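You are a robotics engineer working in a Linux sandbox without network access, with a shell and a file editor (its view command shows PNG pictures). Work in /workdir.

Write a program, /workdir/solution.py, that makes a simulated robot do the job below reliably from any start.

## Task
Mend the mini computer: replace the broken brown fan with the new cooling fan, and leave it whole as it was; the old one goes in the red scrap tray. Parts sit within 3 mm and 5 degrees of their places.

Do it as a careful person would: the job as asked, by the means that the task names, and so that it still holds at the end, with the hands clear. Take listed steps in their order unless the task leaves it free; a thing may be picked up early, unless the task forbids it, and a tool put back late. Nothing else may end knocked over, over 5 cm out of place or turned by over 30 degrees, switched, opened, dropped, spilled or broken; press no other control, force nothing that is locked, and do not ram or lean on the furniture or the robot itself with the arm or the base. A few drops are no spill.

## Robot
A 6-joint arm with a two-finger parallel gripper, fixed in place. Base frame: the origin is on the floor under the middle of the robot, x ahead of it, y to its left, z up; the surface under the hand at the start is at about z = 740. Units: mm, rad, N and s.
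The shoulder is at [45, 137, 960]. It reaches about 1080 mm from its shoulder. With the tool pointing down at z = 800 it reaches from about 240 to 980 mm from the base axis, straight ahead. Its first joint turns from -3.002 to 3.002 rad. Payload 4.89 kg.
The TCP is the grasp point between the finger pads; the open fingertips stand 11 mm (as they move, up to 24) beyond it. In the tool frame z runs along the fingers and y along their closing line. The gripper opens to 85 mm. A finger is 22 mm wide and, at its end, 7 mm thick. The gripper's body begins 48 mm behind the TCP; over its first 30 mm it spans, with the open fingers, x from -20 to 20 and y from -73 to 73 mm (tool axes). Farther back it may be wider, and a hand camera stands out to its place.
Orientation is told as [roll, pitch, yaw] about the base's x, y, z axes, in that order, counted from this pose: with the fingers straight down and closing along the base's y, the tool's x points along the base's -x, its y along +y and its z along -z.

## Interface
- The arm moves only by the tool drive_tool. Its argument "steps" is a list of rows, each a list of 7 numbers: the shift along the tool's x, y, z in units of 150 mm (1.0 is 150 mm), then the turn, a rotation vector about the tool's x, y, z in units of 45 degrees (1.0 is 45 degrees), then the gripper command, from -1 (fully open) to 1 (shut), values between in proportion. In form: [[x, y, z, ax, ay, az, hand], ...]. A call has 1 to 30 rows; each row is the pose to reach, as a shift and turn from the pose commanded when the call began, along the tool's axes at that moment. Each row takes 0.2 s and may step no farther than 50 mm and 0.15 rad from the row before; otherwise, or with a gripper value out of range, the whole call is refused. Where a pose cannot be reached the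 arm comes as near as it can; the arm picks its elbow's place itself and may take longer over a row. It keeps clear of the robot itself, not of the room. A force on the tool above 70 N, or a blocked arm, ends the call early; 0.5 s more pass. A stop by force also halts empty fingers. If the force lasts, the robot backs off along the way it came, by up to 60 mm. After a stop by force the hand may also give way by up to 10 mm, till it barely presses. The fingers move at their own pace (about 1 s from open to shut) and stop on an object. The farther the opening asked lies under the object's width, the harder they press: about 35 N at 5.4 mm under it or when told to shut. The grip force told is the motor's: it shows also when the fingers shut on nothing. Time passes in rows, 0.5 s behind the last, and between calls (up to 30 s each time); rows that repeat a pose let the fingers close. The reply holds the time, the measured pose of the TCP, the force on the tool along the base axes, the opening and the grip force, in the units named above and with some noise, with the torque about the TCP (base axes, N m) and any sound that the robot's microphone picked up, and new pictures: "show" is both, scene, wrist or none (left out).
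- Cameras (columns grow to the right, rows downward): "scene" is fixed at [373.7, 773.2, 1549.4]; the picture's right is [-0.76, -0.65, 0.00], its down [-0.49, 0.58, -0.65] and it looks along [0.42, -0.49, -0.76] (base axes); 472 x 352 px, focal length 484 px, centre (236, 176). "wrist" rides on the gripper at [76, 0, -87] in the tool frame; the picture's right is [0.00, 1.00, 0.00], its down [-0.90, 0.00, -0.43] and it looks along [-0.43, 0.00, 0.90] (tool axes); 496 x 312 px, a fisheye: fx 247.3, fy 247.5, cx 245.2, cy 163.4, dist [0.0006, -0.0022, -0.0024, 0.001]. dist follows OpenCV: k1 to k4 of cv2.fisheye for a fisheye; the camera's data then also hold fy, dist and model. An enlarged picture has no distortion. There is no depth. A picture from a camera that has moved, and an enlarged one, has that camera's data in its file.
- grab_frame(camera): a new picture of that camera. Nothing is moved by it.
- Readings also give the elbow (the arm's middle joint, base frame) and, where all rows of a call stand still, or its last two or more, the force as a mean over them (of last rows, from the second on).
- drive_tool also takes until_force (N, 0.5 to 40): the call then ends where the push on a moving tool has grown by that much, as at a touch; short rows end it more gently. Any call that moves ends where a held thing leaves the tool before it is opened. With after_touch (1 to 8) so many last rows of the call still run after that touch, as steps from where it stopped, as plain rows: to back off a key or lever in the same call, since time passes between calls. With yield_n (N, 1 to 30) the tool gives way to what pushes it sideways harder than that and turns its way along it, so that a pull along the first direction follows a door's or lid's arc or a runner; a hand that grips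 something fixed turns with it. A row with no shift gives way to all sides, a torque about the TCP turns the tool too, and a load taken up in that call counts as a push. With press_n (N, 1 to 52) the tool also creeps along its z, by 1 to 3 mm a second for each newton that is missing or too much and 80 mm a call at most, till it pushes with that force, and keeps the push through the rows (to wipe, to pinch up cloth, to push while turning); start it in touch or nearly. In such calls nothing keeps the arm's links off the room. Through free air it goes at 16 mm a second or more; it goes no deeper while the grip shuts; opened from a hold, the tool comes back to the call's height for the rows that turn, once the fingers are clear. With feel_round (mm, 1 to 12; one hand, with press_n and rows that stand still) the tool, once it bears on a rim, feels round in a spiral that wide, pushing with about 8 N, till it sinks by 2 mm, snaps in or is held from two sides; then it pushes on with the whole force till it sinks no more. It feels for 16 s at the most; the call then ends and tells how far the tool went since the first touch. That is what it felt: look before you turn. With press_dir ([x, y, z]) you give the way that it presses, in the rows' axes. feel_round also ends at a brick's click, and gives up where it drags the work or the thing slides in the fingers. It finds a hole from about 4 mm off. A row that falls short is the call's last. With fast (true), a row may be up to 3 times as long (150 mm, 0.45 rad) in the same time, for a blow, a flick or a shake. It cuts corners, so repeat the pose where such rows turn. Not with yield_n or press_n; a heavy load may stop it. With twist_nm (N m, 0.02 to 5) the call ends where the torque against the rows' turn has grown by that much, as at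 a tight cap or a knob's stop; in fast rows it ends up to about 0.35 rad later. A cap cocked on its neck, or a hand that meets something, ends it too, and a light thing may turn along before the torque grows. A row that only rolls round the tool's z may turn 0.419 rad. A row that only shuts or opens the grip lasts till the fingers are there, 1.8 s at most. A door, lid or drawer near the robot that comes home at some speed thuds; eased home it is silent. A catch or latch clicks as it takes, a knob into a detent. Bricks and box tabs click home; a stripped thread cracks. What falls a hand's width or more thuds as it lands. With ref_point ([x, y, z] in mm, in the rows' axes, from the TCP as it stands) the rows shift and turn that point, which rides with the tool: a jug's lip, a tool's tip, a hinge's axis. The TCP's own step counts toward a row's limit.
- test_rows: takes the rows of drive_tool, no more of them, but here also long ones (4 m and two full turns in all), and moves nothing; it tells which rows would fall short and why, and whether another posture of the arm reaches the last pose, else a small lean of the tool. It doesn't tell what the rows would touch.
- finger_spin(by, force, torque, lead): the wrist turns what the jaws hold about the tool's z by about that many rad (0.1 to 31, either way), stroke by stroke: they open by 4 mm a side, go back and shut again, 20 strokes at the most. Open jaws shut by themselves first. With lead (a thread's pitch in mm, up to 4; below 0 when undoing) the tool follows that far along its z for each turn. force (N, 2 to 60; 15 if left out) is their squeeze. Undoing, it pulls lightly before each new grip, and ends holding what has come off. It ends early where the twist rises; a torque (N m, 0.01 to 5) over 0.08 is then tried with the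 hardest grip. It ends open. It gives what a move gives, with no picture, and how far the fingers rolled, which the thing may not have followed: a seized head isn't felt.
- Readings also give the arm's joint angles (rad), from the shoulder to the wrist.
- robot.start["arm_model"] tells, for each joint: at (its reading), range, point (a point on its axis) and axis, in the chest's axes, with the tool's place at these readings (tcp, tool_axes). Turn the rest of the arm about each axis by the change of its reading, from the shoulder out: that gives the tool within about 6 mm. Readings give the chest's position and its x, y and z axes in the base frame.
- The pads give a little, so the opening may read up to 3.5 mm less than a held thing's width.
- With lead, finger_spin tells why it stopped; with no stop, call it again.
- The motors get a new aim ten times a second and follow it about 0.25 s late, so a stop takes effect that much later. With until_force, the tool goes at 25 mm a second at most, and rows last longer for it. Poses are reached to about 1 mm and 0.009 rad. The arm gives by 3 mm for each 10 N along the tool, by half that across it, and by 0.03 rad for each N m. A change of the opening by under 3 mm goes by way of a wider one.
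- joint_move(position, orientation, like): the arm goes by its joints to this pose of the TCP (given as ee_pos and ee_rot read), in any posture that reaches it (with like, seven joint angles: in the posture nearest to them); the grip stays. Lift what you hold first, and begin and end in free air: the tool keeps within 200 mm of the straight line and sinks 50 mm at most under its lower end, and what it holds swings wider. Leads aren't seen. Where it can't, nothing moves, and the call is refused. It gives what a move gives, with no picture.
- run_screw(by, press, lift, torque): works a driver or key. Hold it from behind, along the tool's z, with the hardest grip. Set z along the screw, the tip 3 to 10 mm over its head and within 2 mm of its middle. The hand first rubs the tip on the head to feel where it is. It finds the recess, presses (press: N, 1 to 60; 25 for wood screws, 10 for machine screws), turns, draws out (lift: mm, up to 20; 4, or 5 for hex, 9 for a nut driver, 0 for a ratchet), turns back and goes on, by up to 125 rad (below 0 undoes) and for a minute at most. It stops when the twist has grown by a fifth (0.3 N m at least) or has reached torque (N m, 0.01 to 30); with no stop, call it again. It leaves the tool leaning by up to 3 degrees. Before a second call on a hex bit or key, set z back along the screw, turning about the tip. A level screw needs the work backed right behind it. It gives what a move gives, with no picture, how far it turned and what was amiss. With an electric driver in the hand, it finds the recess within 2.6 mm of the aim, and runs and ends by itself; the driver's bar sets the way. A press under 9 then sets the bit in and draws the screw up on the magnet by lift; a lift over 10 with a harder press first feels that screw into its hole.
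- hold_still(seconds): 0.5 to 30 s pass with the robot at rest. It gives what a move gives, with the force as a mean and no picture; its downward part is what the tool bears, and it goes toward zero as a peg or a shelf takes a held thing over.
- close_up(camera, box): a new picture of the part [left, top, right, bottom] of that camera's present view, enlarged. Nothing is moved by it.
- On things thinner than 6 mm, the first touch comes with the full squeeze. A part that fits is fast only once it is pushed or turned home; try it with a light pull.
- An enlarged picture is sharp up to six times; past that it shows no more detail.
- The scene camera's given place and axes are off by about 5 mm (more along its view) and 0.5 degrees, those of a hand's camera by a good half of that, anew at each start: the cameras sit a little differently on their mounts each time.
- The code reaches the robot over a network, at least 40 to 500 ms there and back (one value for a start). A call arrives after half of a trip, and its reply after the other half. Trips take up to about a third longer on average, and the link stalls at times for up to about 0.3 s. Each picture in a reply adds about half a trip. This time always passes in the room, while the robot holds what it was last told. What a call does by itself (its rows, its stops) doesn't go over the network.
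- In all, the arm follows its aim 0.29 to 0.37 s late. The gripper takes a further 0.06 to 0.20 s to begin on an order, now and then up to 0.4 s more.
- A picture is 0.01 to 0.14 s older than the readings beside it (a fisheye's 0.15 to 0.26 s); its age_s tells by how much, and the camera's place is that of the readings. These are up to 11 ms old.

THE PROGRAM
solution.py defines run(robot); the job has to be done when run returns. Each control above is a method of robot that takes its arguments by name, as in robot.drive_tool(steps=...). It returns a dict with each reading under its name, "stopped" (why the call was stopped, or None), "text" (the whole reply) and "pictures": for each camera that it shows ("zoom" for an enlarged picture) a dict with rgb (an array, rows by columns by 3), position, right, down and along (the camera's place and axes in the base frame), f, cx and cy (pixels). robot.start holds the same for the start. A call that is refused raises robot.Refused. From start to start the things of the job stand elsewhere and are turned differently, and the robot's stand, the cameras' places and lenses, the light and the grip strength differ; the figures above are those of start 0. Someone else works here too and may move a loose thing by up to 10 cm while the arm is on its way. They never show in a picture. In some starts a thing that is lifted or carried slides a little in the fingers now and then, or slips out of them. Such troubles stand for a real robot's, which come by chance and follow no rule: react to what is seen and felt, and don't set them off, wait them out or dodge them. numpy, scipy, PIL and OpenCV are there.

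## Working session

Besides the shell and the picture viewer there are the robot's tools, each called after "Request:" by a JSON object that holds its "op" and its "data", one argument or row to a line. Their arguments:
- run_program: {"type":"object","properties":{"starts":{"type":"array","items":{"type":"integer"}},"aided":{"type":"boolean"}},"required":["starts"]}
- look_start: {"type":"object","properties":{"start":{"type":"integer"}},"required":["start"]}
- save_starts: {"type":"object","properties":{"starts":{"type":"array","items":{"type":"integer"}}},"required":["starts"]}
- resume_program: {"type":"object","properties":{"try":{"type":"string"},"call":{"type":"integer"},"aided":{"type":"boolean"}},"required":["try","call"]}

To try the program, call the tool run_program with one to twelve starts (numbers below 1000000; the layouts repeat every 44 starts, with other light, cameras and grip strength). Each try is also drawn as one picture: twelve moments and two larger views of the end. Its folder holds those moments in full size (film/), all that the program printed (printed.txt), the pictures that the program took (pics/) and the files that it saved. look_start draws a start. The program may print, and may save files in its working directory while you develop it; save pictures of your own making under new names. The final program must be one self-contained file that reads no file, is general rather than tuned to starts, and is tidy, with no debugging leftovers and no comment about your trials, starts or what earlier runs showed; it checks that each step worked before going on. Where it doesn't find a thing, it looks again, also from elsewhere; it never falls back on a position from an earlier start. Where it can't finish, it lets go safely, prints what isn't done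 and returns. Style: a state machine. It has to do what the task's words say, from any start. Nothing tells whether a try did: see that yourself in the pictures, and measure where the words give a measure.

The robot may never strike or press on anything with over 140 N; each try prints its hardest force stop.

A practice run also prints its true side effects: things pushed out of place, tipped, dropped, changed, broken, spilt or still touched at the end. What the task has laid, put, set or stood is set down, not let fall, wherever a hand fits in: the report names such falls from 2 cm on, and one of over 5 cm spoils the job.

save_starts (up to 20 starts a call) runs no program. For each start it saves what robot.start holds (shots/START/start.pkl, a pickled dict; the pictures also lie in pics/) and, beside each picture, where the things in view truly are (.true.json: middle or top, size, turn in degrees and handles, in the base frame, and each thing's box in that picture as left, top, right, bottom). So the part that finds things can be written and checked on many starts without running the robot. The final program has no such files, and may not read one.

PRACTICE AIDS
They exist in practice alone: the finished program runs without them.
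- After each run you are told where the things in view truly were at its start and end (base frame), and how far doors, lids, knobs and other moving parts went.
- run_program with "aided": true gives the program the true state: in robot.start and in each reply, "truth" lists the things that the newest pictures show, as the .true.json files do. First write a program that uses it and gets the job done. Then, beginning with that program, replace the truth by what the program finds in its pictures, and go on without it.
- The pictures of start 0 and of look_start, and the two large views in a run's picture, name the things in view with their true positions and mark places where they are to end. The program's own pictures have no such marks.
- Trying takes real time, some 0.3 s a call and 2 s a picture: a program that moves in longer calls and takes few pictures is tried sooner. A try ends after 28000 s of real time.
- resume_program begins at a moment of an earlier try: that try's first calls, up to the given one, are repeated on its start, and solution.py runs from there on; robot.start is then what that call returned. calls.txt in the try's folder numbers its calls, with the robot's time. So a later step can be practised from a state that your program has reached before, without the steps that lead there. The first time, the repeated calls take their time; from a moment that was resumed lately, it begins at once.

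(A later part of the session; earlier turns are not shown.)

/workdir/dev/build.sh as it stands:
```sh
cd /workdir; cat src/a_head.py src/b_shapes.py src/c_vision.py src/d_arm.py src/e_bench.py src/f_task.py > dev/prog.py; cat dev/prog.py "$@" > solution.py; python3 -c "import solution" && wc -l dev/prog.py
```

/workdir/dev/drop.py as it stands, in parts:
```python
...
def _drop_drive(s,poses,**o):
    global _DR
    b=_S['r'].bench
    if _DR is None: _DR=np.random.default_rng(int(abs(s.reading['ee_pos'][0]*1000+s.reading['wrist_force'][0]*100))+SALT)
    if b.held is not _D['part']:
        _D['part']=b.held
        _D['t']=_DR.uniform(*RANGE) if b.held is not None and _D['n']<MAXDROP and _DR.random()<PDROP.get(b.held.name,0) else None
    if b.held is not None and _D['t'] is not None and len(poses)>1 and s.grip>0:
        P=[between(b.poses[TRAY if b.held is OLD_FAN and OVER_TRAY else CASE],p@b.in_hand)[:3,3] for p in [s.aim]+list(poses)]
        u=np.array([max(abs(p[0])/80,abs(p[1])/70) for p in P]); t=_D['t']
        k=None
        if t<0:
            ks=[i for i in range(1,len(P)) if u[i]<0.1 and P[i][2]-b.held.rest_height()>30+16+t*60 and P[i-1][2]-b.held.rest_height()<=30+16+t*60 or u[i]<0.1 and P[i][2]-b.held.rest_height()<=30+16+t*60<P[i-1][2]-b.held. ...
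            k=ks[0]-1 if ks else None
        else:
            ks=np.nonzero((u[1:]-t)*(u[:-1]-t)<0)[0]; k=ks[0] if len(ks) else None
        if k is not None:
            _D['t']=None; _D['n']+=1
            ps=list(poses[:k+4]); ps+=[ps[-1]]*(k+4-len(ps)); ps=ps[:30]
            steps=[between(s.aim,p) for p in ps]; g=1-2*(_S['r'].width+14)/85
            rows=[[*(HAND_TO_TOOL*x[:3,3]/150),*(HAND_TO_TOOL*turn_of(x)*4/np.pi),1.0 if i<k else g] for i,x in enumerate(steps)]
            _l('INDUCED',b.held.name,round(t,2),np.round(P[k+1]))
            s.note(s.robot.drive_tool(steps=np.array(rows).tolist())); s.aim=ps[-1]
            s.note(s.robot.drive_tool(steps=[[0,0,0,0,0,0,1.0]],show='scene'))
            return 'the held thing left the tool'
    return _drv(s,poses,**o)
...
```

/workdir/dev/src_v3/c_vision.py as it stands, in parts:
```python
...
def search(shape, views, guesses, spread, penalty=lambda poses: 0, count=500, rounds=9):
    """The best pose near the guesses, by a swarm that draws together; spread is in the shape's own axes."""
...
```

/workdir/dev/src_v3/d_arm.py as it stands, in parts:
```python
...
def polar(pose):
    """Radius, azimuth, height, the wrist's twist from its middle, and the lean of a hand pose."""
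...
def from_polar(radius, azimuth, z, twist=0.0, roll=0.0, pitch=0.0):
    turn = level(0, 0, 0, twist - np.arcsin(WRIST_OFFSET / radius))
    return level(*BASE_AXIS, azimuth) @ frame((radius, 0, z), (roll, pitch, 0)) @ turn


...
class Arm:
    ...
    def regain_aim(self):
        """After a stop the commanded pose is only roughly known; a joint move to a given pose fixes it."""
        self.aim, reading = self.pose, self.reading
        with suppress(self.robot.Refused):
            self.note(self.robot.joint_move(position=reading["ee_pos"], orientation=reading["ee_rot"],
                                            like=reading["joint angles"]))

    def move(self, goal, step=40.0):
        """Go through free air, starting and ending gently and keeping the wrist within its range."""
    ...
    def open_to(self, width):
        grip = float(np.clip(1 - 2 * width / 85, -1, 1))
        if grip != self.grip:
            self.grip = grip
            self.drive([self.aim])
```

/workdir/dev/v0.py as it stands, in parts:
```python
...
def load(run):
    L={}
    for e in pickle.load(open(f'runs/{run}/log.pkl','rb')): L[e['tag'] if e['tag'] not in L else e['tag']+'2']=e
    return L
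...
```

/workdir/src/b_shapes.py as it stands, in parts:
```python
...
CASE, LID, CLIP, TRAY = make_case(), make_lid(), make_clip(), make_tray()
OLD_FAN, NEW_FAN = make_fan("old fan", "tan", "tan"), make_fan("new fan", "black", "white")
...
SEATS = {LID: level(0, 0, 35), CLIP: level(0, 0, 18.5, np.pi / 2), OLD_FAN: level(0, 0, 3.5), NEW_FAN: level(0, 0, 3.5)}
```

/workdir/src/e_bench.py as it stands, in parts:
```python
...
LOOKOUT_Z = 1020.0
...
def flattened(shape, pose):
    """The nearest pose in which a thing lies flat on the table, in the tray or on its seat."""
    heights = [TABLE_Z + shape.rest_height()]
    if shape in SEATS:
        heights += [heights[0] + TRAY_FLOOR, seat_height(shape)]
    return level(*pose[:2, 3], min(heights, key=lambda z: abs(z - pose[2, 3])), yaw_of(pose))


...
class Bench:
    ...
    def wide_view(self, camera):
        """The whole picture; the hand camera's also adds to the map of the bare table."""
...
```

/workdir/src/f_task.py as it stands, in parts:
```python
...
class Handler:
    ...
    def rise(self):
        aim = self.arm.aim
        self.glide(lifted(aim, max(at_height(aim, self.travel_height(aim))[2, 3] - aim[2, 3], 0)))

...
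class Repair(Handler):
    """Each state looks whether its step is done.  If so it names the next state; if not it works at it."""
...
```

```bash
cd /workdir && cat > dev/mkres.py <<'E'
# mkres.py run call state  -> dev/resume.py, a hook that restores the program's knowledge at that call
import sys,re,pickle,numpy as np
d,call,state='runs/'+sys.argv[1],int(sys.argv[2]),sys.argv[3]
F=pickle.load(open(d+'/fits.pkl','rb')); poses={}; lid0=None
for l in open(d+'/log.txt'):
    m=re.search(r'c(\d+) +fit#(\d+) ([a-z ]+?) +[-\d].* q (\S+)',l)
    if m and int(m[1])<=call and float(m[4])>.72:
        f=F[int(m[2])]; poses[m[3]]=f[3].tolist(); mount,tc=f[1][0][1],f[1][0][2]
open('dev/resume.py','w').write('''
# ---- development: go on from a moment of an earlier try
_POSES=%r
_MOUNT,_TC,_STATE=%r,%r,%r
_run0=run
class _R2:
    def __init__(s,r):
        s._r=r; w=r.grab_frame(camera='wrist'); c=r.grab_frame(camera='scene')
        s.start=dict(w,pictures={**w['pictures'],**c['pictures']})
    def __getattr__(s,n): return getattr(s._r,n)
def _survey(s):
    b=s.bench; b.mounts['wrist']=np.array(_MOUNT); b.depth_doubt['wrist']=0.0; b.table_colours['wrist']=np.array(_TC,np.float32)
    for sh in (LID,TRAY,NEW_FAN,CASE,CLIP,OLD_FAN):
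        if sh.name in _POSES: b.poses[sh]=np.array(_POSES[sh.name])
    b.poses.setdefault(OLD_FAN,b.poses[CASE]@SEATS[OLD_FAN])
    for sh in LID,TRAY,CASE: b.poses[sh]=flattened(sh,b.poses[sh])
    s.arm.regain_aim(); s.arm.open_to(60); s.rise()
    for radius,side in (680,0),(520,.2),(520,-.2):
        s.arm.move(from_polar(radius,polar(b.poses[CASE])[1]+side,LOOKOUT_Z)); b.wide_view('wrist')
    return getattr(s,_STATE)
Repair.survey=_survey
def run(robot): _run0(_R2(robot))
'''%(poses,mount.tolist(),np.array(tc).tolist(),state))
E
grep -n -A8 "INDUCED" runs/025_start5/log.txt | cut -c1-140; grep -A14 "INDUCED old" runs/025_start31/log.txt | cut -c1-140; sed -n 50,58p runs/025_start5/calls.txt | cut -c1-120
python3 dev/mkres.py 025_start5 54 remove_clip && sh dev/build.sh dev/hook.py dev/resume.py
```

```text
80:  79.5 c49  INDUCED clip 0.04 [ 6.  7. 53.]
81-  79.5 c50          TRUTH blue fan clip [623.0, 506.0, 759.0] 36.0 180
82-  84.4 c52    TROUBLE the held thing left the tool
83-  84.4 c52  PRINT Trouble with the step to take the fan clip off: the held thing left the tool
84-  84.4 c52  recover
85-  84.4 c52  let_go
86-  86.0 c53        drive   651.9  477.2  846.1 yaw  -56.7 tilt  0.2 err [0. 0. 0.] F [1.0, 0.2, 0.0] o 28.9  
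87-  88.3 c54        drive   651.5  476.9  871.4 yaw  -56.7 tilt  0.2 err [-0.3 -0.3  0.3] F [-0.1, 0.3, 0.5] o 28.9  
88-  89.3 c55  remove_clip
 221.7 c105 INDUCED old fan 0.41 [ 40. -27.  53.]
 221.7 c106         TRUTH broken brown fan [557.0, 397.0, 775.0] -40.0 41
 227.6 c108   TROUBLE the held thing left the tool
 227.6 c108 PRINT Trouble with the step to put the old fan in the tray: the held thing left the tool
 227.6 c108 recover
 227.6 c108 let_go
 229.6 c109       drive   576.4  326.2  838.4 yaw   45.0 tilt  0.3 err [0. 0. 0.] F [-0.2, 0.0, -0.3] o 66.3  
 231.8 c110       drive   576.2  326.1  862.6 yaw   45.0 tilt  0.3 err [-0.1 -0.1 -0.8] F [0.4, 0.2, -0.2] o 66.3  
 232.8 c111 scrap_old_fan
 232.8 c111 locate old fan
 234.3 c112       drive   576.3  326.4  868.9 yaw   45.0 tilt  0.3 err [0.1 0.3 0.6] F [-0.2, -0.4, -0.5] o 66.3  
 234.3 c112 study old fan
 238.6 c113       drive   580.6  346.7  945.0 yaw  -26.2 tilt  0.2 err [0.3 0.6 0.9] F [-0.4, -1.0, 0.4] o 66.3  
 242.7 c114       drive   584.7  366.1 1020.1 yaw  -97.3 tilt  0.2 err [0.4 0.1 0.1] F [-0.2, 0.5, 0.2] o 66.3  
 248.8 c116       drive   539.1  313.3 1019.9 yaw   19.6 tilt  0.2 err [-0.2  0.  -0.1] F [0.4, -0.1, 0.1] o 66.3  
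50 81.8 s drive_tool
51 83.3 s drive_tool
52 84.4 s joint_move
53 86.0 s drive_tool
54 88.3 s drive_tool
55 89.3 s joint_move
56 92.1 s drive_tool
57 92.3 s close_up
58 98.3 s drive_tool
1298 dev/prog.py
```

Request:
{"op": "resume_program", "data": {
  "try": "025_start5",
  "call": 55,
  "aided": true
}}

```text
start 5: the program crashed; ended at 90 s after 2 calls; force stops 0; side effects: none; picture: runs/026_start5/film.png
truly, at the start (base frame, mm): mini computer case middle [658.0, 525.0, 770.0], turned -147.0 degrees; cooling fan middle [778.0, 353.0, 747.0], turned -58.0 degrees; vented lid middle [658.0, 525.0, 805.0], turned -147.0 degrees; red scrap tray top [802.0, 188.0, 744.0], turned -81.0 degrees
truly, at the end (base frame, mm): mini computer case middle [658.0, 525.0, 770.0], turned -147.0 degrees; cooling fan middle [778.0, 353.0, 747.0], turned -58.0 degrees; blue fan clip middle [623.0, 506.0, 759.0], turned 36.0 degrees; vented lid middle [480.0, 371.0, 752.0], turned -147.0 degrees; broken brown fan middle [658.0, 525.0, 773.0], turned -147.0 degrees; red scrap tray top [802.0, 188.0, 744.0], turned -81.0 degrees; red scrap tray middle [802.0, 188.0, 752.0], turned -81.0 degrees; computer leaflet middle [1007.0, 579.0, 873.0], turned -96.0 degrees
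Traceback (most recent call last):
  File "solution.py", line 1388, in run
    def run(robot): _run0(_R2(robot))
                    ~~~~~^^^^^^^^^^^^
  File "solution.py", line 1363, in run
    _S['r']=Repair(_R(robot)); _S['r'].run()
            ~~~~~~^^^^^^^^^^^
  File "solution.py", line 882, in __init__
    self.arm = Arm(robot)
               ~~~^^^^^^^
  File "solution.py", line 601, in __init__
    self.aim, self.grip, self.sounds = self.pose, -1.0, ""
                                       ^^^^^^^^^
  File "solution.py", line 605, in pose
    return frame(self.reading["ee_pos"], Rotation.from_euler("xyz", self.reading["ee_rot"]).as_rotvec())
                 ~~~~~~~~~~~~^^^^^^^^^^
KeyError: 'ee_pos'
```

```bash
cd /workdir && sed -i "s/s.start=dict(w,pictures/s.start=dict(r.start,pictures/" dev/mkres.py && python3 dev/mkres.py 025_start5 55 remove_clip && sh dev/build.sh dev/hook.py dev/resume.py
```

```text
1298 dev/prog.py
```

Request:
{"op": "resume_program", "data": {
  "try": "025_start5",
  "call": 55,
  "aided": true
}}

```text
start 5: the program crashed; ended at 144 s after 22 calls; force stops 0; side effects: none; picture: runs/027_start5/film.png
truly, at the start (base frame, mm): mini computer case middle [658.0, 525.0, 770.0], turned -147.0 degrees; cooling fan middle [778.0, 353.0, 747.0], turned -58.0 degrees; vented lid middle [658.0, 525.0, 805.0], turned -147.0 degrees; red scrap tray top [802.0, 188.0, 744.0], turned -81.0 degrees
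truly, at the end (base frame, mm): mini computer case middle [658.0, 525.0, 770.0], turned -147.0 degrees; cooling fan middle [778.0, 353.0, 747.0], turned -58.0 degrees; blue fan clip middle [623.0, 506.0, 759.0], turned 36.0 degrees; vented lid middle [480.0, 371.0, 752.0], turned -147.0 degrees; broken brown fan middle [658.0, 525.0, 773.0], turned -147.0 degrees; red scrap tray top [802.0, 188.0, 744.0], turned -81.0 degrees; computer leaflet middle [1007.0, 579.0, 873.0], turned -96.0 degrees
Traceback (most recent call last):
  File "solution.py", line 1388, in run
    def run(robot): _run0(_R2(robot))
                    ~~~~~^^^^^^^^^^^^
  File "solution.py", line 1363, in run
    _S['r']=Repair(_R(robot)); _S['r'].run()
                               ~~~~~~~~~~~^^
  File "solution.py", line 1138, in run
    state = state()
  File "solution.py", line 1322, in g
    r=f(self,*a,**k)
  File "solution.py", line 1225, in remove_clip
    self.pick(CLIP)
    ~~~~~~~~~^^^^^^
  File "solution.py", line 1322, in g
    r=f(self,*a,**k)
  File "solution.py", line 984, in pick
    grip = self.grip = self.best_grip(part)
                       ~~~~~~~~~~~~~~^^^^^^
  File "solution.py", line 1336, in _bg2
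    if g.cost>0.01: _l('  grip w',g.width,'rel tilt %.0f'%np.degrees(tilt_of(g.hand)),_f(h),'cost %.1f'%s.hand_cost(h,g.width,part))
                                                                                                        ~~~~~~~~~~~^^^^^^^^^^^^^^^^
  File "solution.py", line 940, in hand_cost
    return cost + self.bench.crowding(hand, grip, part)
                  ~~~~~~~~~~~~~~~~~~~^^^^^^^^^^^^^^^^^^
  File "solution.py", line 838, in crowding
    points = apply(hand, hand_points(grip.width, grip.opening))
                                     ^^^^^^^^^^
AttributeError: 'int' object has no attribute 'width'
```

```bash
cd /workdir && sed -i "s/_l('  grip w',g.width,'rel tilt/_l('  grip w',g.width,'o',g.opening,'at',np.round(g.hand[:3,3]),'rel tilt/; s/s.hand_cost(h,g.width,part)/s.hand_cost(h,g,part)/" dev/hook.py && sed -i "s/_S\['r'\].width+14/_S['r'].grip.width+14/" dev/drop.py && grep -n "\.width" dev/hook.py dev/drop.py | cut -c1-200 && sh dev/build.sh dev/hook.py dev/resume.py
```

```text
dev/hook.py:38:    if g.cost>0.01: _l('  grip w',g.width,'o',g.opening,'at',np.round(g.hand[:3,3]),'rel tilt %.0f'%np.degrees(tilt_of(g.hand)),_f(h),'cost %.1f'%s.hand_cost(h,g,part))
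dev/drop.py:24:            steps=[between(s.aim,p) for p in ps]; g=1-2*(_S['r'].grip.width+14)/85
1298 dev/prog.py
```

Request:
{"op": "resume_program", "data": {
  "try": "025_start5",
  "call": 55,
  "aided": true
}}

```text
start 5: the program ran to its end; ended at 835 s after 257 calls; force stops 0; side effects: none; picture: runs/028_start5/film.png
truly, at the start (base frame, mm): mini computer case middle [658.0, 525.0, 770.0], turned -147.0 degrees; cooling fan middle [778.0, 353.0, 747.0], turned -58.0 degrees; vented lid middle [658.0, 525.0, 805.0], turned -147.0 degrees; red scrap tray top [802.0, 188.0, 744.0], turned -81.0 degrees
truly, at the end (base frame, mm): mini computer case middle [658.0, 525.0, 770.0], turned -147.0 degrees; vented lid middle [658.0, 525.0, 805.0], turned 33.0 degrees; broken brown fan middle [803.0, 189.0, 751.0], turned -81.0 degrees; red scrap tray top [802.0, 188.0, 744.0], turned -81.0 degrees; red scrap tray middle [802.0, 188.0, 752.0], turned -81.0 degrees
Trouble with the step to put the lid back: the arm does not reach there
Done: the new fan is in, the computer is closed and the old fan is in the tray.
```

```bash
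cd /workdir && grep -E "TROUBLE|TRUTH blue|grip w|FALLEN 25|pick|lower|park|in hand|stopped|remove_clip" runs/028_start5/log.txt | cut -c1-170 | uniq | head -90
```

```text
  89.3 c1           TRUTH blue fan clip [623.0, 506.0, 759.0] 36.0 180
 103.5 c8   remove_clip
 144.2 c20     fit#1 clip   621.5  505.3  759.8 yaw  -53.6 tilt 163.1 q 0.79 FALLEN 25.0 8s
 144.2 c20  pick clip
 144.2 c20    grip w 16 o 23.0 at [-36.  -0. -26.] rel tilt 165   606.6  538.6  785.1 yaw  -55.9 tilt 22.4 cost 36.1
 162.9 c25          TRUTH blue fan clip [623.0, 506.0, 760.0] 36.0 178
 165.0 c26          TRUTH blue fan clip [623.0, 507.0, 774.0] 36.0 179
 167.5 c27          TRUTH blue fan clip [622.0, 507.0, 825.0] 36.0 179
 169.7 c28    in hand True [ 47.   -1.  -24.9] [178.   -0.4  25.1]
 169.7 c28  park
 169.7 c29          TRUTH blue fan clip [622.0, 507.0, 835.0] 37.0 179
 172.1 c30          TRUTH blue fan clip [404.0, 507.0, 859.0] 149.0 121
 178.4 c31    in hand True [ 46.2  -1.6 -26.2] [178.7  -0.7  19.1]
 178.4 c32          TRUTH blue fan clip [444.0, 548.0, 782.0] 146.0 121
 185.2 c32        drive   415.9  518.1  765.4 yaw   45.0 tilt 44.4 err [-6.9 -6.7 14. ] F [0.5, 0.6, 0.0] o 16.4  stopped in row 28: the force on the tool changed by as m
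 185.2 c32    lower -> -1.0
 185.2 c33          TRUTH blue fan clip [464.0, 567.0, 750.0] 141.0 173
 187.2 c34          TRUTH blue fan clip [464.0, 567.0, 747.0] 140.0 180
 190.5 c35  remove_clip
 233.7 c48     fit#6 clip   464.2  566.6  745.5 yaw   52.2 tilt 178.1 q 0.88 FALLEN 25.0 8s
 233.7 c48  pick clip
 233.7 c48    grip w 16 o 32.0 at [-12.  -0. -27.] rel tilt 150   455.6  557.8  772.1 yaw   50.4 tilt 30.1 cost 1.7
 256.2 c53          TRUTH blue fan clip [464.0, 567.0, 748.0] 140.0 180
 258.4 c54          TRUTH blue fan clip [464.0, 567.0, 761.0] 140.0 180
 260.9 c55          TRUTH blue fan clip [464.0, 567.0, 826.0] 140.0 180
 263.1 c56    in hand True [ -1.8  -0.2 -28.1] [-172.3    0.5   45.9]
 263.1 c56  park
 263.1 c57          TRUTH blue fan clip [506.0, 485.0, 865.0] 43.0 100
 270.1 c58    in hand True [ -1.6   0.3 -28.1] [-172.1    0.3   45.8]
 270.1 c59          TRUTH blue fan clip [450.0, 541.0, 789.0] 43.0 100
 276.9 c59        drive   465.4  524.6  804.6 yaw  -44.9 tilt 50.6 err [ 9.5 -9.2 13.8] F [0.2, 0.0, 0.0] o 15.9  stopped in row 28: the force on the tool changed by as m
 276.9 c59    lower -> -0.5
 276.9 c60          TRUTH blue fan clip [414.0, 579.0, 747.0] 43.0 180
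 281.6 c62  remove_clip
 323.2 c75     fit#11 clip   413.9  578.4  745.5 yaw  147.1 tilt 176.6 q 0.83 FALLEN 25.0 9s
 323.2 c75  pick clip
 323.2 c75    grip w 16 o 32.0 at [ 17.  -0. -25.] rel tilt 135   426.8  567.0  770.6 yaw  -48.0 tilt 44.7 cost 3.6
 342.7 c79          TRUTH blue fan clip [414.0, 579.0, 748.0] 43.0 179
 345.0 c80          TRUTH blue fan clip [414.0, 579.0, 761.0] 43.0 179
 347.4 c81          TRUTH blue fan clip [414.0, 579.0, 826.0] 43.0 179
 349.7 c82    in hand True [  4.1   0.3 -28.9] [-166.    -0.8  -65.9]
 349.7 c82  park
 349.7 c83          TRUTH blue fan clip [335.0, 495.0, 866.0] 139.0 85
 357.1 c84    in hand True [  4.7  -0.2 -28.9] [-165.9   -0.7  -66.5]
 357.1 c85          TRUTH blue fan clip [389.0, 550.0, 790.0] 139.0 87
 363.9 c85        drive   372.4  532.1  805.7 yaw   45.2 tilt 50.4 err [ -9.7 -10.2  14.9] F [0.2, 0.5, 1.2] o 15.7  stopped in row 27: the force on the tool changed by a
 363.9 c85    lower -> 0.7
 363.9 c86          TRUTH blue fan clip [428.0, 594.0, 749.0] 139.0 176
 365.1 c87          TRUTH blue fan clip [428.0, 594.0, 747.0] 139.0 180
 368.4 c88  remove_clip
 412.4 c101    fit#16 clip   429.4  593.5  745.4 yaw   50.3 tilt 170.7 q 0.87 FALLEN 25.0 8s
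 412.4 c101 pick clip
 412.4 c101   grip w 16 o 32.0 at [-12.  -0. -27.] rel tilt 150   418.1  587.1  771.7 yaw   51.3 tilt 31.4 cost 1.7
 434.4 c105         TRUTH blue fan clip [428.0, 594.0, 748.0] 139.0 179
 436.5 c106         TRUTH blue fan clip [428.0, 594.0, 761.0] 139.0 179
 438.9 c107         TRUTH blue fan clip [429.0, 593.0, 827.0] 139.0 179
 441.2 c108   in hand False [ -3.2  -0.3 -29.4] [-173.7    0.2   46.5]
 441.2 c108 park
 441.2 c109         TRUTH blue fan clip [498.0, 524.0, 865.0] 35.0 99
 448.4 c110   in hand True [ -1.8   0.7 -27.9] [-171.6    0.3   46.1]
 448.4 c111         TRUTH blue fan clip [440.0, 581.0, 788.0] 38.0 103
 455.3 c111       drive   455.3  564.8  804.0 yaw  -43.8 tilt 50.5 err [ 9.1 -9.5 13.4] F [-0.4, -0.7, 0.7] o 16.5  stopped in row 28: the force on the tool changed by as
 455.3 c111   lower -> -0.9
 455.3 c112         TRUTH blue fan clip [443.0, 623.0, 747.0] -135.0 0
 460.0 c114 remove_clip
 500.2 c127    fit#21 clip   443.6  623.1  744.9 yaw  134.8 tilt  2.1 q 0.88 FALLEN 25.0 8s
 519.9 c133 pick old fan
 538.9 c141   in hand True [  0.5   0.5 -16.5] [ -0.1   0.4 -90. ]
 545.4 c143   in hand True [  0.4  -0.1 -16.5] [  0.1   0.3 -89.9]
 552.0 c144       drive   802.2  188.9  767.9 yaw    8.8 tilt  0.4 err [-0.6  0.3 14.3] F [0.0, 0.4, 0.8] o 50.2  stopped in row 27: the force on the tool changed by as m
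 552.0 c144   lower -> -0.1
 563.0 c152 pick new fan
 580.0 c159   in hand True [  0.4  -0.2 -17.3] [ 0.  -0.1 -0.4]
 585.7 c162   in hand True [  1.    0.3 -17. ] [ 0.2  0.2 -0.8]
 595.8 c164       drive   657.6  525.9  790.4 yaw  -56.7 tilt  0.1 err [-0.1  0.4 16.7] F [0.6, 0.1, 0.8] o 49.8  stopped in row 18: the force on the tool changed by as m
 595.8 c164   lower -> -0.1
 644.2 c181    fit#37 clip   443.8  623.3  745.4 yaw  -45.2 tilt  6.4 q 0.86 FALLEN 25.0 8s
 644.2 c181 pick clip
 671.5 c187         TRUTH blue fan clip [444.0, 624.0, 748.0] -135.0 6
 674.0 c188         TRUTH blue fan clip [443.0, 624.0, 761.0] -135.0 6
 676.5 c189         TRUTH blue fan clip [443.0, 624.0, 827.0] -135.0 6
 678.7 c190   in hand True [ -0.    0.3 -20.9] [-0.7 -0.1  0. ]
 678.7 c191         TRUTH blue fan clip [551.0, 575.0, 826.0] 128.0 3
 684.6 c192         TRUTH blue fan clip [658.0, 523.0, 824.0] 33.0 0
 689.9 c194         TRUTH blue fan clip [658.0, 523.0, 825.0] 33.0 0
 689.9 c194   in hand True [  0.7  -0.  -20.4] [-0.3  0.2 -0.1]
 689.9 c195         TRUTH blue fan clip [658.0, 524.0, 803.0] 33.0 0
 694.1 c196         TRUTH blue fan clip [658.0, 525.0, 789.0] 33.0 0
 697.7 c196       drive   657.6  525.5  809.0 yaw  -57.2 tilt  0.5 err [-0.3  0.2 16.9] F [0.1, 0.0, 0.9] o 12.5 snap stopped in row 15: the force on the tool changed by 
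 697.7 c196   lower -> 0.1
```

```bash
cd /workdir && grep -B32 -A30 "TROUBLE the arm does not reach" runs/028_start5/log.txt | grep -v attitude | cut -c1-185; grep -n "seats\[LID\]" src/f_task.py dev/resume.py | cut -c1-160
```

```text
 705.4 c200 fit_clip
 705.4 c200 locate clip
 707.2 c201       drive   657.6  525.4  852.1 yaw  -57.2 tilt  0.5 err [-0.2  0.1  0.1] F [0.3, 0.2, 0.4] o 28.8  
 707.2 c202    fit#42 clip   658.6  525.2  788.5 yaw  -57.2 tilt  0.0 q 0.84 e0.78 
 707.2 c202 close_lid
 707.2 c202 locate case
 707.2 c203    fit#43 case   658.6  524.8  770.0 yaw -147.4 tilt  0.0 q 0.85 e0.82 
 707.2 c203 locate lid
 713.4 c204       drive   480.5  370.6  851.8 yaw   32.2 tilt  0.1 err [-0.   0.2 -0.2] F [0.0, 0.1, -0.8] o 28.8  
 713.4 c205    fit#44 lid   480.6  370.3  752.0 yaw   32.5 tilt  0.0 q 0.97 e0.96 
 713.4 c205 pick lid
 715.8 c206       drive   480.5  370.6  851.8 yaw   32.5 tilt  0.1 err [-0.   0.2 -0.2] F [-0.5, 0.6, -0.9] o 56.1  
 721.8 c207       drive   480.7  370.4  775.4 yaw   32.5 tilt  0.1 err [0.1 0.1 0.3] F [-1.3, 0.2, 0.4] o 56.1  
 721.8 c208    fit#45 lid   480.4  370.1  751.9 yaw   32.5 tilt  0.1 q 0.98 e0.97 6d
 721.8 c209         TRUTH vented lid [481.0, 370.0, 752.0] -147.0 0
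 724.9 c209       drive   480.6  370.4  775.4 yaw   32.6 tilt  0.1 err [0.  0.1 0.3] F [0.2, 0.3, 0.0] o 39.9  
 724.9 c210         TRUTH vented lid [481.0, 370.0, 766.0] -147.0 0
 727.3 c210       drive   480.4  370.2  789.4 yaw   32.5 tilt  0.1 err [-0.2 -0.1  0.3] F [0.5, 0.0, -0.2] o 39.9  
 727.3 c211         TRUTH vented lid [481.0, 371.0, 828.0] -147.0 0
 729.6 c211       drive   480.8  370.6  851.4 yaw   32.5 tilt  0.1 err [ 0.2  0.3 -0.1] F [-1.0, -0.4, -1.3] o 39.9  
 729.6 c212    fit#46 lid   481.0  370.2  828.1 yaw   32.5 tilt  0.1 q 0.96 e0.94 6d
 729.6 c212   in hand True [ -0.1  -0.3 -23.3] [ 0.1 -0.1  0. ]
 729.6 c212 insert
 729.6 c213         TRUTH vented lid [570.0, 447.0, 824.0] 123.0 0
 735.2 c213       drive   569.7  447.0  851.2 yaw  -56.9 tilt  0.1 err [ 0.  -0.3 -0.2] F [0.3, -0.9, -0.9] o 39.9  
 735.2 c214         TRUTH vented lid [656.0, 521.0, 824.0] 36.0 0
 739.6 c215         TRUTH vented lid [656.0, 521.0, 825.0] 36.0 0
 740.6 c215       drive   656.3  520.7  851.4 yaw -144.0 tilt  0.2 err [0.  0.  0.1] F [0.0, -0.1, -1.9] o 39.9  
 740.6 c216    fit#47 lid   656.9  520.3  824.3 yaw -144.0 tilt  0.3 q 0.95 e0.93 6d
 740.6 c216   in hand True [ -0.2   0.8 -27.1] [-0.   0.2 -0. ]
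 740.6 c217         TRUTH vented lid [658.0, 520.0, 823.0] 36.0 0
 742.7 c218         TRUTH vented lid [658.0, 521.0, 822.0] 36.0 0
 743.7 c218   TROUBLE the arm does not reach there
 743.7 c218 PRINT Trouble with the step to put the lid back: the arm does not reach there
 743.7 c218 recover
 743.7 c218 park
 743.7 c219         TRUTH vented lid [658.0, 521.0, 829.0] 36.0 0
 745.4 c219       drive   657.6  520.5  855.8 yaw -144.0 tilt  0.2 err [0.  0.1 0.2] F [-0.2, 0.1, -1.6] o 39.9  
 745.4 c220         TRUTH vented lid [614.0, 340.0, 825.0] 128.0 0
 750.6 c220       drive   614.2  340.4  855.3 yaw  -51.6 tilt  0.2 err [ 0.2  0.6 -0. ] F [1.1, 1.1, -1.6] o 39.9  
 750.6 c221         TRUTH vented lid [571.0, 160.0, 824.0] -144.0 0
 755.6 c221       drive   570.7  159.4  855.0 yaw   36.1 tilt  0.2 err [ 0.2  0.1 -0.1] F [0.1, -0.3, -1.3] o 39.9  
 755.6 c222    fit#48 lid   570.9  159.3  824.2 yaw   36.0 tilt  0.3 q 0.96 e0.94 6d
 755.6 c222   in hand True [ -0.   -0.3 -30.8] [ 0.   0.  -0.1]
 755.6 c223         TRUTH vented lid [570.0, 160.0, 752.0] -144.0 0
 762.2 c223       drive   569.6  159.6  783.0 yaw   36.1 tilt  0.2 err [-0.2 -0.7 14.6] F [0.3, 0.3, 0.8] o 39.9  stopped in row 27: the force on the tool changed by as much as was ask
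 762.2 c223   lower -> 0.2
 762.2 c223 let_go
 763.7 c224       drive   569.6  159.7  783.1 yaw   36.1 tilt  0.3 err [-0.3 -0.4  0.1] F [0.6, -0.1, -0.6] o 56.3  
 765.9 c225       drive   569.7  159.7  807.5 yaw   36.1 tilt  0.3 err [-0.2 -0.4 -0.5] F [-1.2, -0.2, 0.5] o 56.3  
 766.9 c226 let_go
 769.2 c227       drive   569.6  159.7  832.0 yaw   36.1 tilt  0.3 err [-0.   0.1 -0.5] F [0.2, -0.3, -0.4] o 56.3  
 770.2 c228 close_lid
 770.2 c228 locate case
 771.8 c229       drive   569.6  159.6  851.6 yaw   36.1 tilt  0.3 err [ 0.  -0.1 -0.4] F [0.1, -0.4, -0.7] o 56.3  
 777.2 c230       drive   658.4  524.6  852.2 yaw  -57.3 tilt  0.3 err [-0.2 -0.2  0.2] F [0.1, -0.4, -0.9] o 56.3  
 777.2 c231    fit#49 case   658.5  524.8  770.0 yaw -147.3 tilt  0.0 q 0.86 e0.83 
 777.2 c231 locate lid
 783.0 c232       drive   570.6  160.7  852.3 yaw -143.7 tilt  0.3 err [0.6 0.7 0.3] F [0.6, -0.2, 0.2] o 56.3  
 783.0 c233    fit#50 lid   570.4  159.6  752.0 yaw   36.0 tilt  0.0 q 0.95 e0.93 
 783.0 c233 pick lid
 789.8 c234       drive   570.5  159.7  775.2 yaw -143.7 tilt  0.3 err [0.1 0.1 0.1] F [-0.4, 0.2, -0.7] o 56.3  
 789.8 c235    fit#51 lid   570.3  159.3  751.9 yaw   36.0 tilt  0.1 q 0.97 e0.96 6d
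src/f_task.py:356:        self.seats[LID] = [SEATS[LID] @ LID.alike[int(between(closed, case)[0, 0] < 0)]]
```

```bash
cd /workdir && ls src dev && wc -l src/* && cat dev/build.sh && diff -r src dev/src_v3 | head -200
```

```text
dev:
blind.py
build.sh
col.py
colstat.py
ctx.sh
dims.py
dims2.py
drop.py
drops.py
e1.py
e2.py
e3.py
e4.py
e5.py
ed.py
fanturn.py
fv.py
g1.py
g2.py
g3.py
hook.py
inside.py
landed.pkl
landed.py
logsheet.py
m0.png
m1.png
m2.png
mkres.py
mont.py
movedcase.py
par.py
prog.py
rect.py
res.py
resume.py
s.png
s1.png
sheet.py
slips.py
src_v1
src_v2
src_v3
stat.pkl
stat.py
sum.py
t1.py
t2.py
t3.py
t4.py
t5.py
t6.py
tl.py
v0.py
x1.py
xlib.py

src:
a_head.py
b_shapes.py
c_vision.py
d_arm.py
e_bench.py
f_task.py
   89 src/a_head.py
  174 src/b_shapes.py
  278 src/c_vision.py
  131 src/d_arm.py
  189 src/e_bench.py
  437 src/f_task.py
 1298 total
cd /workdir; cat src/a_head.py src/b_shapes.py src/c_vision.py src/d_arm.py src/e_bench.py src/f_task.py > dev/prog.py; cat dev/prog.py "$@" > solution.py; python3 -c "import solution" && wc -l dev/prog.py
diff -r src/b_shapes.py dev/src_v3/b_shapes.py
6,7c6,7
< FINGER_ROOMS = 16.0, 7.0    # how much wider than a part the fingers open: as a rule, and in a tight place
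< Grip = namedtuple("Grip", "hand width opening cost")
---
> FINGER_ROOM = 16.0          # how much wider than a part the fingers open
> Grip = namedtuple("Grip", "hand width cost")
24c24
< def hand_points(width, opening):
---
> def hand_points(width):
26c26
<     boxes = [*gripper_solids(width), *gripper_solids(opening), CAMERA_BODY, WRIST_BODY]
---
>     boxes = [*gripper_solids(width), *gripper_solids(width + FINGER_ROOM), CAMERA_BODY, WRIST_BODY]
85,86c85,86
<         """Grips from above that close along y, or so from another side; a straight, roomy one costs least."""
<         for alike, shift, pitch, room in product(self.alike, shifts, np.arange(-6, 7) * np.pi / 12, FINGER_ROOMS):
---
>         """Grips from above that close along y, or so from another side; a straight one costs least."""
>         for alike, shift, pitch in product(self.alike, shifts, np.arange(-6, 7) * np.pi / 12):
89,90c89
<             drawbacks = 6 * tilt_of(hand) + abs(shift) / 5 + (FINGER_ROOMS[0] - room) / 2
<             self.grips.append(Grip(hand, width, width + room, cost + drawbacks))
---
>             self.grips.append(Grip(hand, width, cost + 6 * tilt_of(hand) + abs(shift) / 5))
131c130
<     clip.pinch(16, 0, (0, -20, 20, -42, 42), UPSIDE_DOWN)
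---
>     clip.pinch(16, 0, (0, -20, 20), UPSIDE_DOWN)
154c153
<         fan.pinch(50, -4.8, (0, -12, 12, -19, 19), side)
---
>         fan.pinch(50, -4.8, (0, -12, 12), side)
diff -r src/e_bench.py dev/src_v3/e_bench.py
164c164
<     def crowding(self, hand, grip, ignore):
---
>     def crowding(self, hand, width, ignore):
166c166
<         points = apply(hand, hand_points(grip.width, grip.opening))
---
>         points = apply(hand, hand_points(width))
diff -r src/f_task.py dev/src_v3/f_task.py
26c26
<         self.grip = LID.grips[0]        # the grip in use, or last used
---
>         self.width = 0.0
33c33
<         points, least = hand_points(40, 56), HOVER_Z
---
>         points, least = hand_points(40), HOVER_Z
64c64
<         if part is None or abs(self.arm.opening - self.grip.width) < 4:
---
>         if part is None or abs(self.arm.opening - self.width) < 4:
74c74
<     def hand_cost(self, hand, grip, part):
---
>     def hand_cost(self, hand, width, part):
79c79
<         return cost + self.bench.crowding(hand, grip, part)
---
>         return cost + self.bench.crowding(hand, width, part)
89c89
<             return grip.cost + self.hand_cost(hand, grip, part) + min(later, 20) / 2 + 4 * failures
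---
>             return grip.cost + self.hand_cost(hand, grip.width, part) + min(later, 20) / 2 + 4 * failures
123,125c123,125
<         grip = self.grip = self.best_grip(part)
<         hand = bench.poses[part] @ grip.hand
<         if self.hand_cost(hand, grip, part) > 10 * UNUSABLE:
---
>         grip = self.best_grip(part)
>         self.width, hand = grip.width, bench.poses[part] @ grip.hand
>         if self.hand_cost(hand, grip.width, part) > 10 * UNUSABLE:
129c129
<         arm.open_to(grip.opening)
---
>         arm.open_to(grip.width + FINGER_ROOM)
135c135
<         if not -4 < arm.opening - grip.width < 2:
---
>         if abs(arm.opening - grip.width) > 4:
158c158
<         best = min(places, key=lambda place: 8 * tilt_of(place) + self.hand_cost(place @ to_hand, self.grip, part))
---
>         best = min(places, key=lambda place: 8 * tilt_of(place) + self.hand_cost(place @ to_hand, self.width, part))
164,165c164
<         goals = (lifted(place, -depth) @ np.linalg.inv(bench.in_hand) for depth in (12 + 0.6 * force, 40))
<         touched = any(arm.feel(goal, force, step) for goal in goals)
---
>         touched = arm.feel(lifted(place, -12 - 0.6 * force) @ np.linalg.inv(bench.in_hand), force, step)
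177c176
<         arm.open_to(self.grip.opening)
---
>         arm.open_to(self.width + FINGER_ROOM)
```

```bash
cd /workdir && cat src/a_head.py src/b_shapes.py
```

```text
"""Replace the broken fan of a mini computer.

The lid and the fan clip are taken off and laid aside, the old fan goes into the scrap tray, the new
fan goes onto its pins, and the clip and the lid are snapped back.  Each step is a state of `Repair`.

Lengths are in mm and angles in rad.  Poses are 4 x 4 matrices in the base frame.  The "hand" frame is
the tool frame turned over, so that its z points up when the fingers point down.
"""
from collections import Counter, defaultdict, namedtuple
from contextlib import suppress
from functools import cache, cached_property, partial
from itertools import product

import cv2
import numpy as np
from scipy.optimize import least_squares
from scipy.spatial import cKDTree
from scipy.spatial.transform import Rotation

TABLE_Z = 740.0
RANDOM = np.random.default_rng(0)


# ---------------------------------------------------------------------------------------- geometry

def frame(position=(0, 0, 0), turn=(0, 0, 0)):
    """The pose, or stack of poses, with this position and rotation vector."""
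    rotation = Rotation.from_rotvec(turn).as_matrix()
    pose = np.zeros(rotation.shape[:-2] + (4, 4))
    pose[..., :3, :3], pose[..., :3, 3], pose[..., 3, 3] = rotation, position, 1
    return pose


def level(x, y, z, yaw=0.0):
    c, s = np.cos(yaw), np.sin(yaw)
    return np.array([[c, -s, 0, x], [s, c, 0, y], [0, 0, 1, z], [0, 0, 0, 1]], float)


def lifted(pose, height):
    return level(0, 0, height) @ pose


def apply(pose, points):
    """Points carried by a pose, or by each of a stack of poses."""
    return points @ np.swapaxes(pose[..., :3, :3], -1, -2) + pose[..., None, :3, 3]


def between(a, b):
    """Pose b as seen from pose a."""
    return np.linalg.inv(a) @ b


def turn_of(pose):
    return Rotation.from_matrix(pose[..., :3, :3]).as_rotvec()


def yaw_of(pose):
    return np.arctan2(pose[1, 0] - pose[0, 1], pose[0, 0] + pose[1, 1])


def tilt_of(pose):
    return np.arccos(np.clip(pose[2, 2], -1, 1))


def distance(a, b):
    return np.linalg.norm(a[:3, 3] - b[:3, 3])


def angle_between(a, b):
    return np.linalg.norm(turn_of(between(a, b)))


def wrap(angle):
    return (angle + np.pi) % (2 * np.pi) - np.pi


def grid(*axes):
    return np.array(list(product(*axes)), float)


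def box_points(box, step):
    """Points that fill a box (low corner, high corner), at most a step apart."""
    return grid(*(np.linspace(a, b, int(np.ceil((b - a) / step)) + 1) for a, b in zip(*box)))


def centred(half_x, half_y, bottom, top, x=0.0, y=0.0):
    return np.array([[x - half_x, y - half_y, bottom], [x + half_x, y + half_y, top]], float)


# ------------------------------------------------------------------------------------------ shapes

UP, DOWN, NO_FACE = np.array([0.0, 0, 1]), np.array([0.0, 0, -1]), np.zeros(3)
UPRIGHT, ON_SIDE, UPSIDE_DOWN = (frame(turn=(angle, 0, 0)) for angle in (0, np.pi / 2, np.pi))
CAMERA_BODY, WRIST_BODY = centred(28, 30, 62, 115, x=-76), centred(45, 45, 90, 240)
FINGER_ROOMS = 16.0, 7.0    # how much wider than a part the fingers open: as a rule, and in a tight place
Grip = namedtuple("Grip", "hand width opening cost")


def finger_length(opening):
    """How far the fingertips stand beyond the TCP; they swing forward as they close."""
    return np.sqrt(57.5 ** 2 - (opening / 2 - 5.5) ** 2) - 33


def gripper_solids(opening):
    """Boxes that hold the fingers, their links and the gripper's body, in the hand frame."""
    tip, inner = -finger_length(opening), opening / 2
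    sides = ((11.5, inner, inner + 8, tip, tip + 40), (15, inner + 2, inner + 21, tip + 13, tip + 65),
             (20, inner + 2, inner + 33, tip + 43, 90), (20, 0, 40, 48, 90))
    return [centred(x, (b - a) / 2, low, high, y=s * (a + b) / 2) for x, a, b, low, high in sides for s in (1, -1)]


@cache
def hand_points(width, opening):
    """Points that fill the wrist, the camera and the fingers, both open and shut on this width."""
    boxes = [*gripper_solids(width), *gripper_solids(opening), CAMERA_BODY, WRIST_BODY]
    return np.concatenate([box_points(box, 6 if box[0, 2] < 30 else 15) for box in boxes])


class Shape:
    """The solids, edges and colours of a thing, in a frame at the middle of its bounding box.

    An edge shows where exactly one of its two faces is turned to the camera.  Colours count less in
    recognising a glossy thing, and more where they alone tell it from another.
    """

    def __init__(self, name, solids, turns, attitudes=(UPRIGHT,), colour_weight=0.3):
        self.name, self.solids, self.attitudes, self.colour_weight = name, solids, attitudes, colour_weight
        self.corners = np.concatenate([grid(*box.T) for box in solids])
        self.half = self.corners.max(axis=0)
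        self.radius = np.linalg.norm(self.half)
        self.alike = [level(0, 0, 0, 2 * np.pi * k / turns) for k in range(turns)]
        self.edges = np.zeros((0, 4, 3))                            # point, direction, normals of both faces
        self.patches = defaultdict(lambda: np.zeros((0, 2, 3)))     # for each colour: point, normal of its face
        self.grips = []

    def rest_height(self, pose=UPRIGHT):
        """How high the middle is above the lowest point, with the shape turned as in this pose."""
        return -(pose[..., 2, :3] @ self.corners.T).min(axis=-1)

    def line(self, start, end, count, face, other=NO_FACE):
        start, end = np.array(start, float), np.array(end, float)
        along = (end - start) / np.linalg.norm(end - start)
        steps = (np.arange(count) + 0.5) / count
        self.edges = np.concatenate([self.edges, [(start + s * (end - start), along, face, other) for s in steps]])

    def outline(self, box, step, margin=0.0):
        """The twelve edges of a box, leaving out a margin at the corners."""
        for axis in range(3):
            length = box[1, axis] - box[0, axis] - 2 * margin
            if length < step / 2:
                continue
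            i, j = (axis + 1) % 3, (axis + 2) % 3
            for a, b in product((0, 1), repeat=2):
                ends = box + [[margin], [-margin]]
                ends[:, i], ends[:, j] = box[a, i], box[b, j]
                self.line(*ends, round(length / step), np.eye(3)[i] * (2 * a - 1), np.eye(3)[j] * (2 * b - 1))

    def rectangle(self, half_x, half_y, z, counts, x=0.0, margin=0.0):
        """A rectangle that shows from above."""
        for s in (1, -1):
            self.line((x - half_x + margin, s * half_y, z), (x + half_x - margin, s * half_y, z), counts[0], UP)
            self.line((x + s * half_x, margin - half_y, z), (x + s * half_x, half_y - margin, z), counts[1], UP)

    def circle(self, x, y, z, radius, count, face=UP):
        for angle in 2 * np.pi * (np.arange(count) + 0.5) / count:
            c, s = np.cos(angle), np.sin(angle)
            point = x + radius * c, y + radius * s, z
            self.edges = np.concatenate([self.edges, [(point, (-s, c, 0), face, NO_FACE)]])

    def patch(self, colour, points, face=NO_FACE):
        self.patches[colour] = np.concatenate([self.patches[colour], [(point, face) for point in points]])

    def pinch(self, width, tip_height, shifts, side=UPRIGHT, cost=0):
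        """Grips from above that close along y, or so from another side; a straight, roomy one costs least."""
        for alike, shift, pitch, room in product(self.alike, shifts, np.arange(-6, 7) * np.pi / 12, FINGER_ROOMS):
            tips = side @ frame((shift, 0, tip_height + 11 * abs(np.sin(pitch))), (0, pitch, 0))
            hand = alike @ tips @ level(0, 0, finger_length(width))
            drawbacks = 6 * tilt_of(hand) + abs(shift) / 5 + (FINGER_ROOMS[0] - room) / 2
            self.grips.append(Grip(hand, width, width + room, cost + drawbacks))


def make_case():
    walls = [centred(2, 70, -30, 30, x=s * 78) for s in (1, -1)] + [centred(80, 2, -30, 30, y=s * 68) for s in (1, -1)]
    posts = [centred(4, 4, -30, 20, y=s * 42) for s in (1, -1)]
    board, heat_sink = centred(80, 70, -30, -19), centred(27, 28, -30, -4)
    drive, memory = centred(10.5, 34.4, -16.2, -14.7, -57, 12), [centred(3.2, 34.2, -19.4, -12.5, x) for x in (52, 64)]
    case = Shape("case", [*walls, *posts, board, heat_sink, drive, *memory], 1, colour_weight=0.15)
    case.rectangle(76.35, 66.35, 30, (18, 16), margin=3)
    case.outline(drive, 3, margin=2)
    for slot in memory:
        case.outline(slot, 6, margin=1.5)
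    case.patch("green", grid((-36, 36), range(-30, 31, 15), [-19]))
    case.patch("navy", grid((-62, -52), range(-15, 40, 13), [-15]))
    return case


def make_lid():
    plate = centred(80, 70, -5, -2)
    lid = Shape("lid", [plate, centred(76, 66, -12, -5), centred(41, 20, -2, 12)], 2)
    lid.outline(plate, 6, margin=4)
    for k in range(-5, 6):
        lid.rectangle(1.65, 15.12, 12.15, (1, 2), x=6.4 * k)
    lid.patch("grey", grid(np.linspace(-72, 72, 6), np.linspace(-62, 62, 6), [-2]), UP)
    lid.pinch(40, 0.5, (0, -15, 15))
    return lid


def make_clip():
    plate, handle = centred(49.8, 7.95, -7.5, -3.5), centred(16.7, 6.5, -3.5, 7.2)
    clip = Shape("clip", [plate, handle], 2, (UPRIGHT, ON_SIDE, UPSIDE_DOWN))
    clip.outline(handle, 4, margin=1.5)
    clip.edges = clip.edges[clip.edges[:, 0, 2] > handle[0, 2]]     # the handle's foot blends into the plate
    clip.outline(plate, 3, margin=1)
    for x, face in product((-42, 42), (UP, DOWN)):
        clip.circle(x, 0, 2 * face[2] - 5.5, 3.4, 12, face)
    clip.patch("blue", grid(np.linspace(-47, 47, 9), (-5.5, 5.5), [-5.5]))
    clip.patch("blue", grid((-13, 0, 13), (-4, 4), (0, 5)))
    clip.pinch(13, -2, (0, -7, 7))
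    clip.pinch(33.4, -2, (0, -4, 4), level(0, 0, 0, np.pi / 2), cost=4)
    clip.pinch(16, 0, (0, -20, 20, -42, 42), UPSIDE_DOWN)
    return clip


def make_fan(name, frame_colour, rotor_colour):
    """A square frame with a hole in each corner; the hub shows on top, a cross of struts below."""
    body = centred(25, 25, -7.5, 7.5)
    fan = Shape(name, [body], 4, (UPRIGHT, ON_SIDE, UPSIDE_DOWN), colour_weight=0.4)
    fan.outline(body, 3.5, margin=0.5)
    fan.circle(0, 0, 6.5, 10.4, 24)
    for face in UP, DOWN:
        fan.circle(0, 0, 7.5 * face[2], 22.75, 24, face)
        for x, y in product((-20, 20), repeat=2):
            fan.circle(x, y, 7.5 * face[2], 2.35, 8, face)
    for quarter in fan.alike:
        for y in -1.5, 1.5:
            fan.line(*apply(quarter, grid((3, 21), [y], [-7.5])), 3, DOWN)
        for face in UP, DOWN:
            fan.patch(frame_colour, apply(quarter, grid([23], (-15, 15), [7.5 * face[2]])), face)
        fan.patch(frame_colour, apply(quarter, grid([25], (-21, 0, 21), (-4, 4))), quarter[:3, 0])
        fan.patch(frame_colour, apply(quarter, grid((3, 7), [0], [-7.5])), DOWN)
        fan.patch(rotor_colour, apply(quarter, np.array([[3, 0, 6.5], [7, 0, 6.5], [5, 5, 6.5]])), UP)
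    for side in UPRIGHT, UPSIDE_DOWN:
        fan.pinch(50, -4.8, (0, -12, 12, -19, 19), side)
    return fan


def make_tray():
    walls = [centred(3, 55, -12.5, 12.5, x=s * 62) for s in (1, -1)]
    walls += [centred(65, 3, -12.5, 12.5, y=s * 52) for s in (1, -1)]
    tray = Shape("tray", walls + [centred(65, 55, -12.5, TRAY_FLOOR - 12.5)], 2)
    tray.rectangle(65, 55, 11, (16, 14), margin=14)
    tray.patch("red", np.r_[grid((-56, 56), range(-40, 41, 16), [5]), grid(range(-48, 49, 16), (-46, 46), [5])])
    return tray


TRAY_FLOOR = 4.0
CASE, LID, CLIP, TRAY = make_case(), make_lid(), make_clip(), make_tray()
OLD_FAN, NEW_FAN = make_fan("old fan", "tan", "tan"), make_fan("new fan", "black", "white")

# Where the parts belong, in the frame of the case.
SEATS = {LID: level(0, 0, 35), CLIP: level(0, 0, 18.5, np.pi / 2), OLD_FAN: level(0, 0, 3.5), NEW_FAN: level(0, 0, 3.5)}
```

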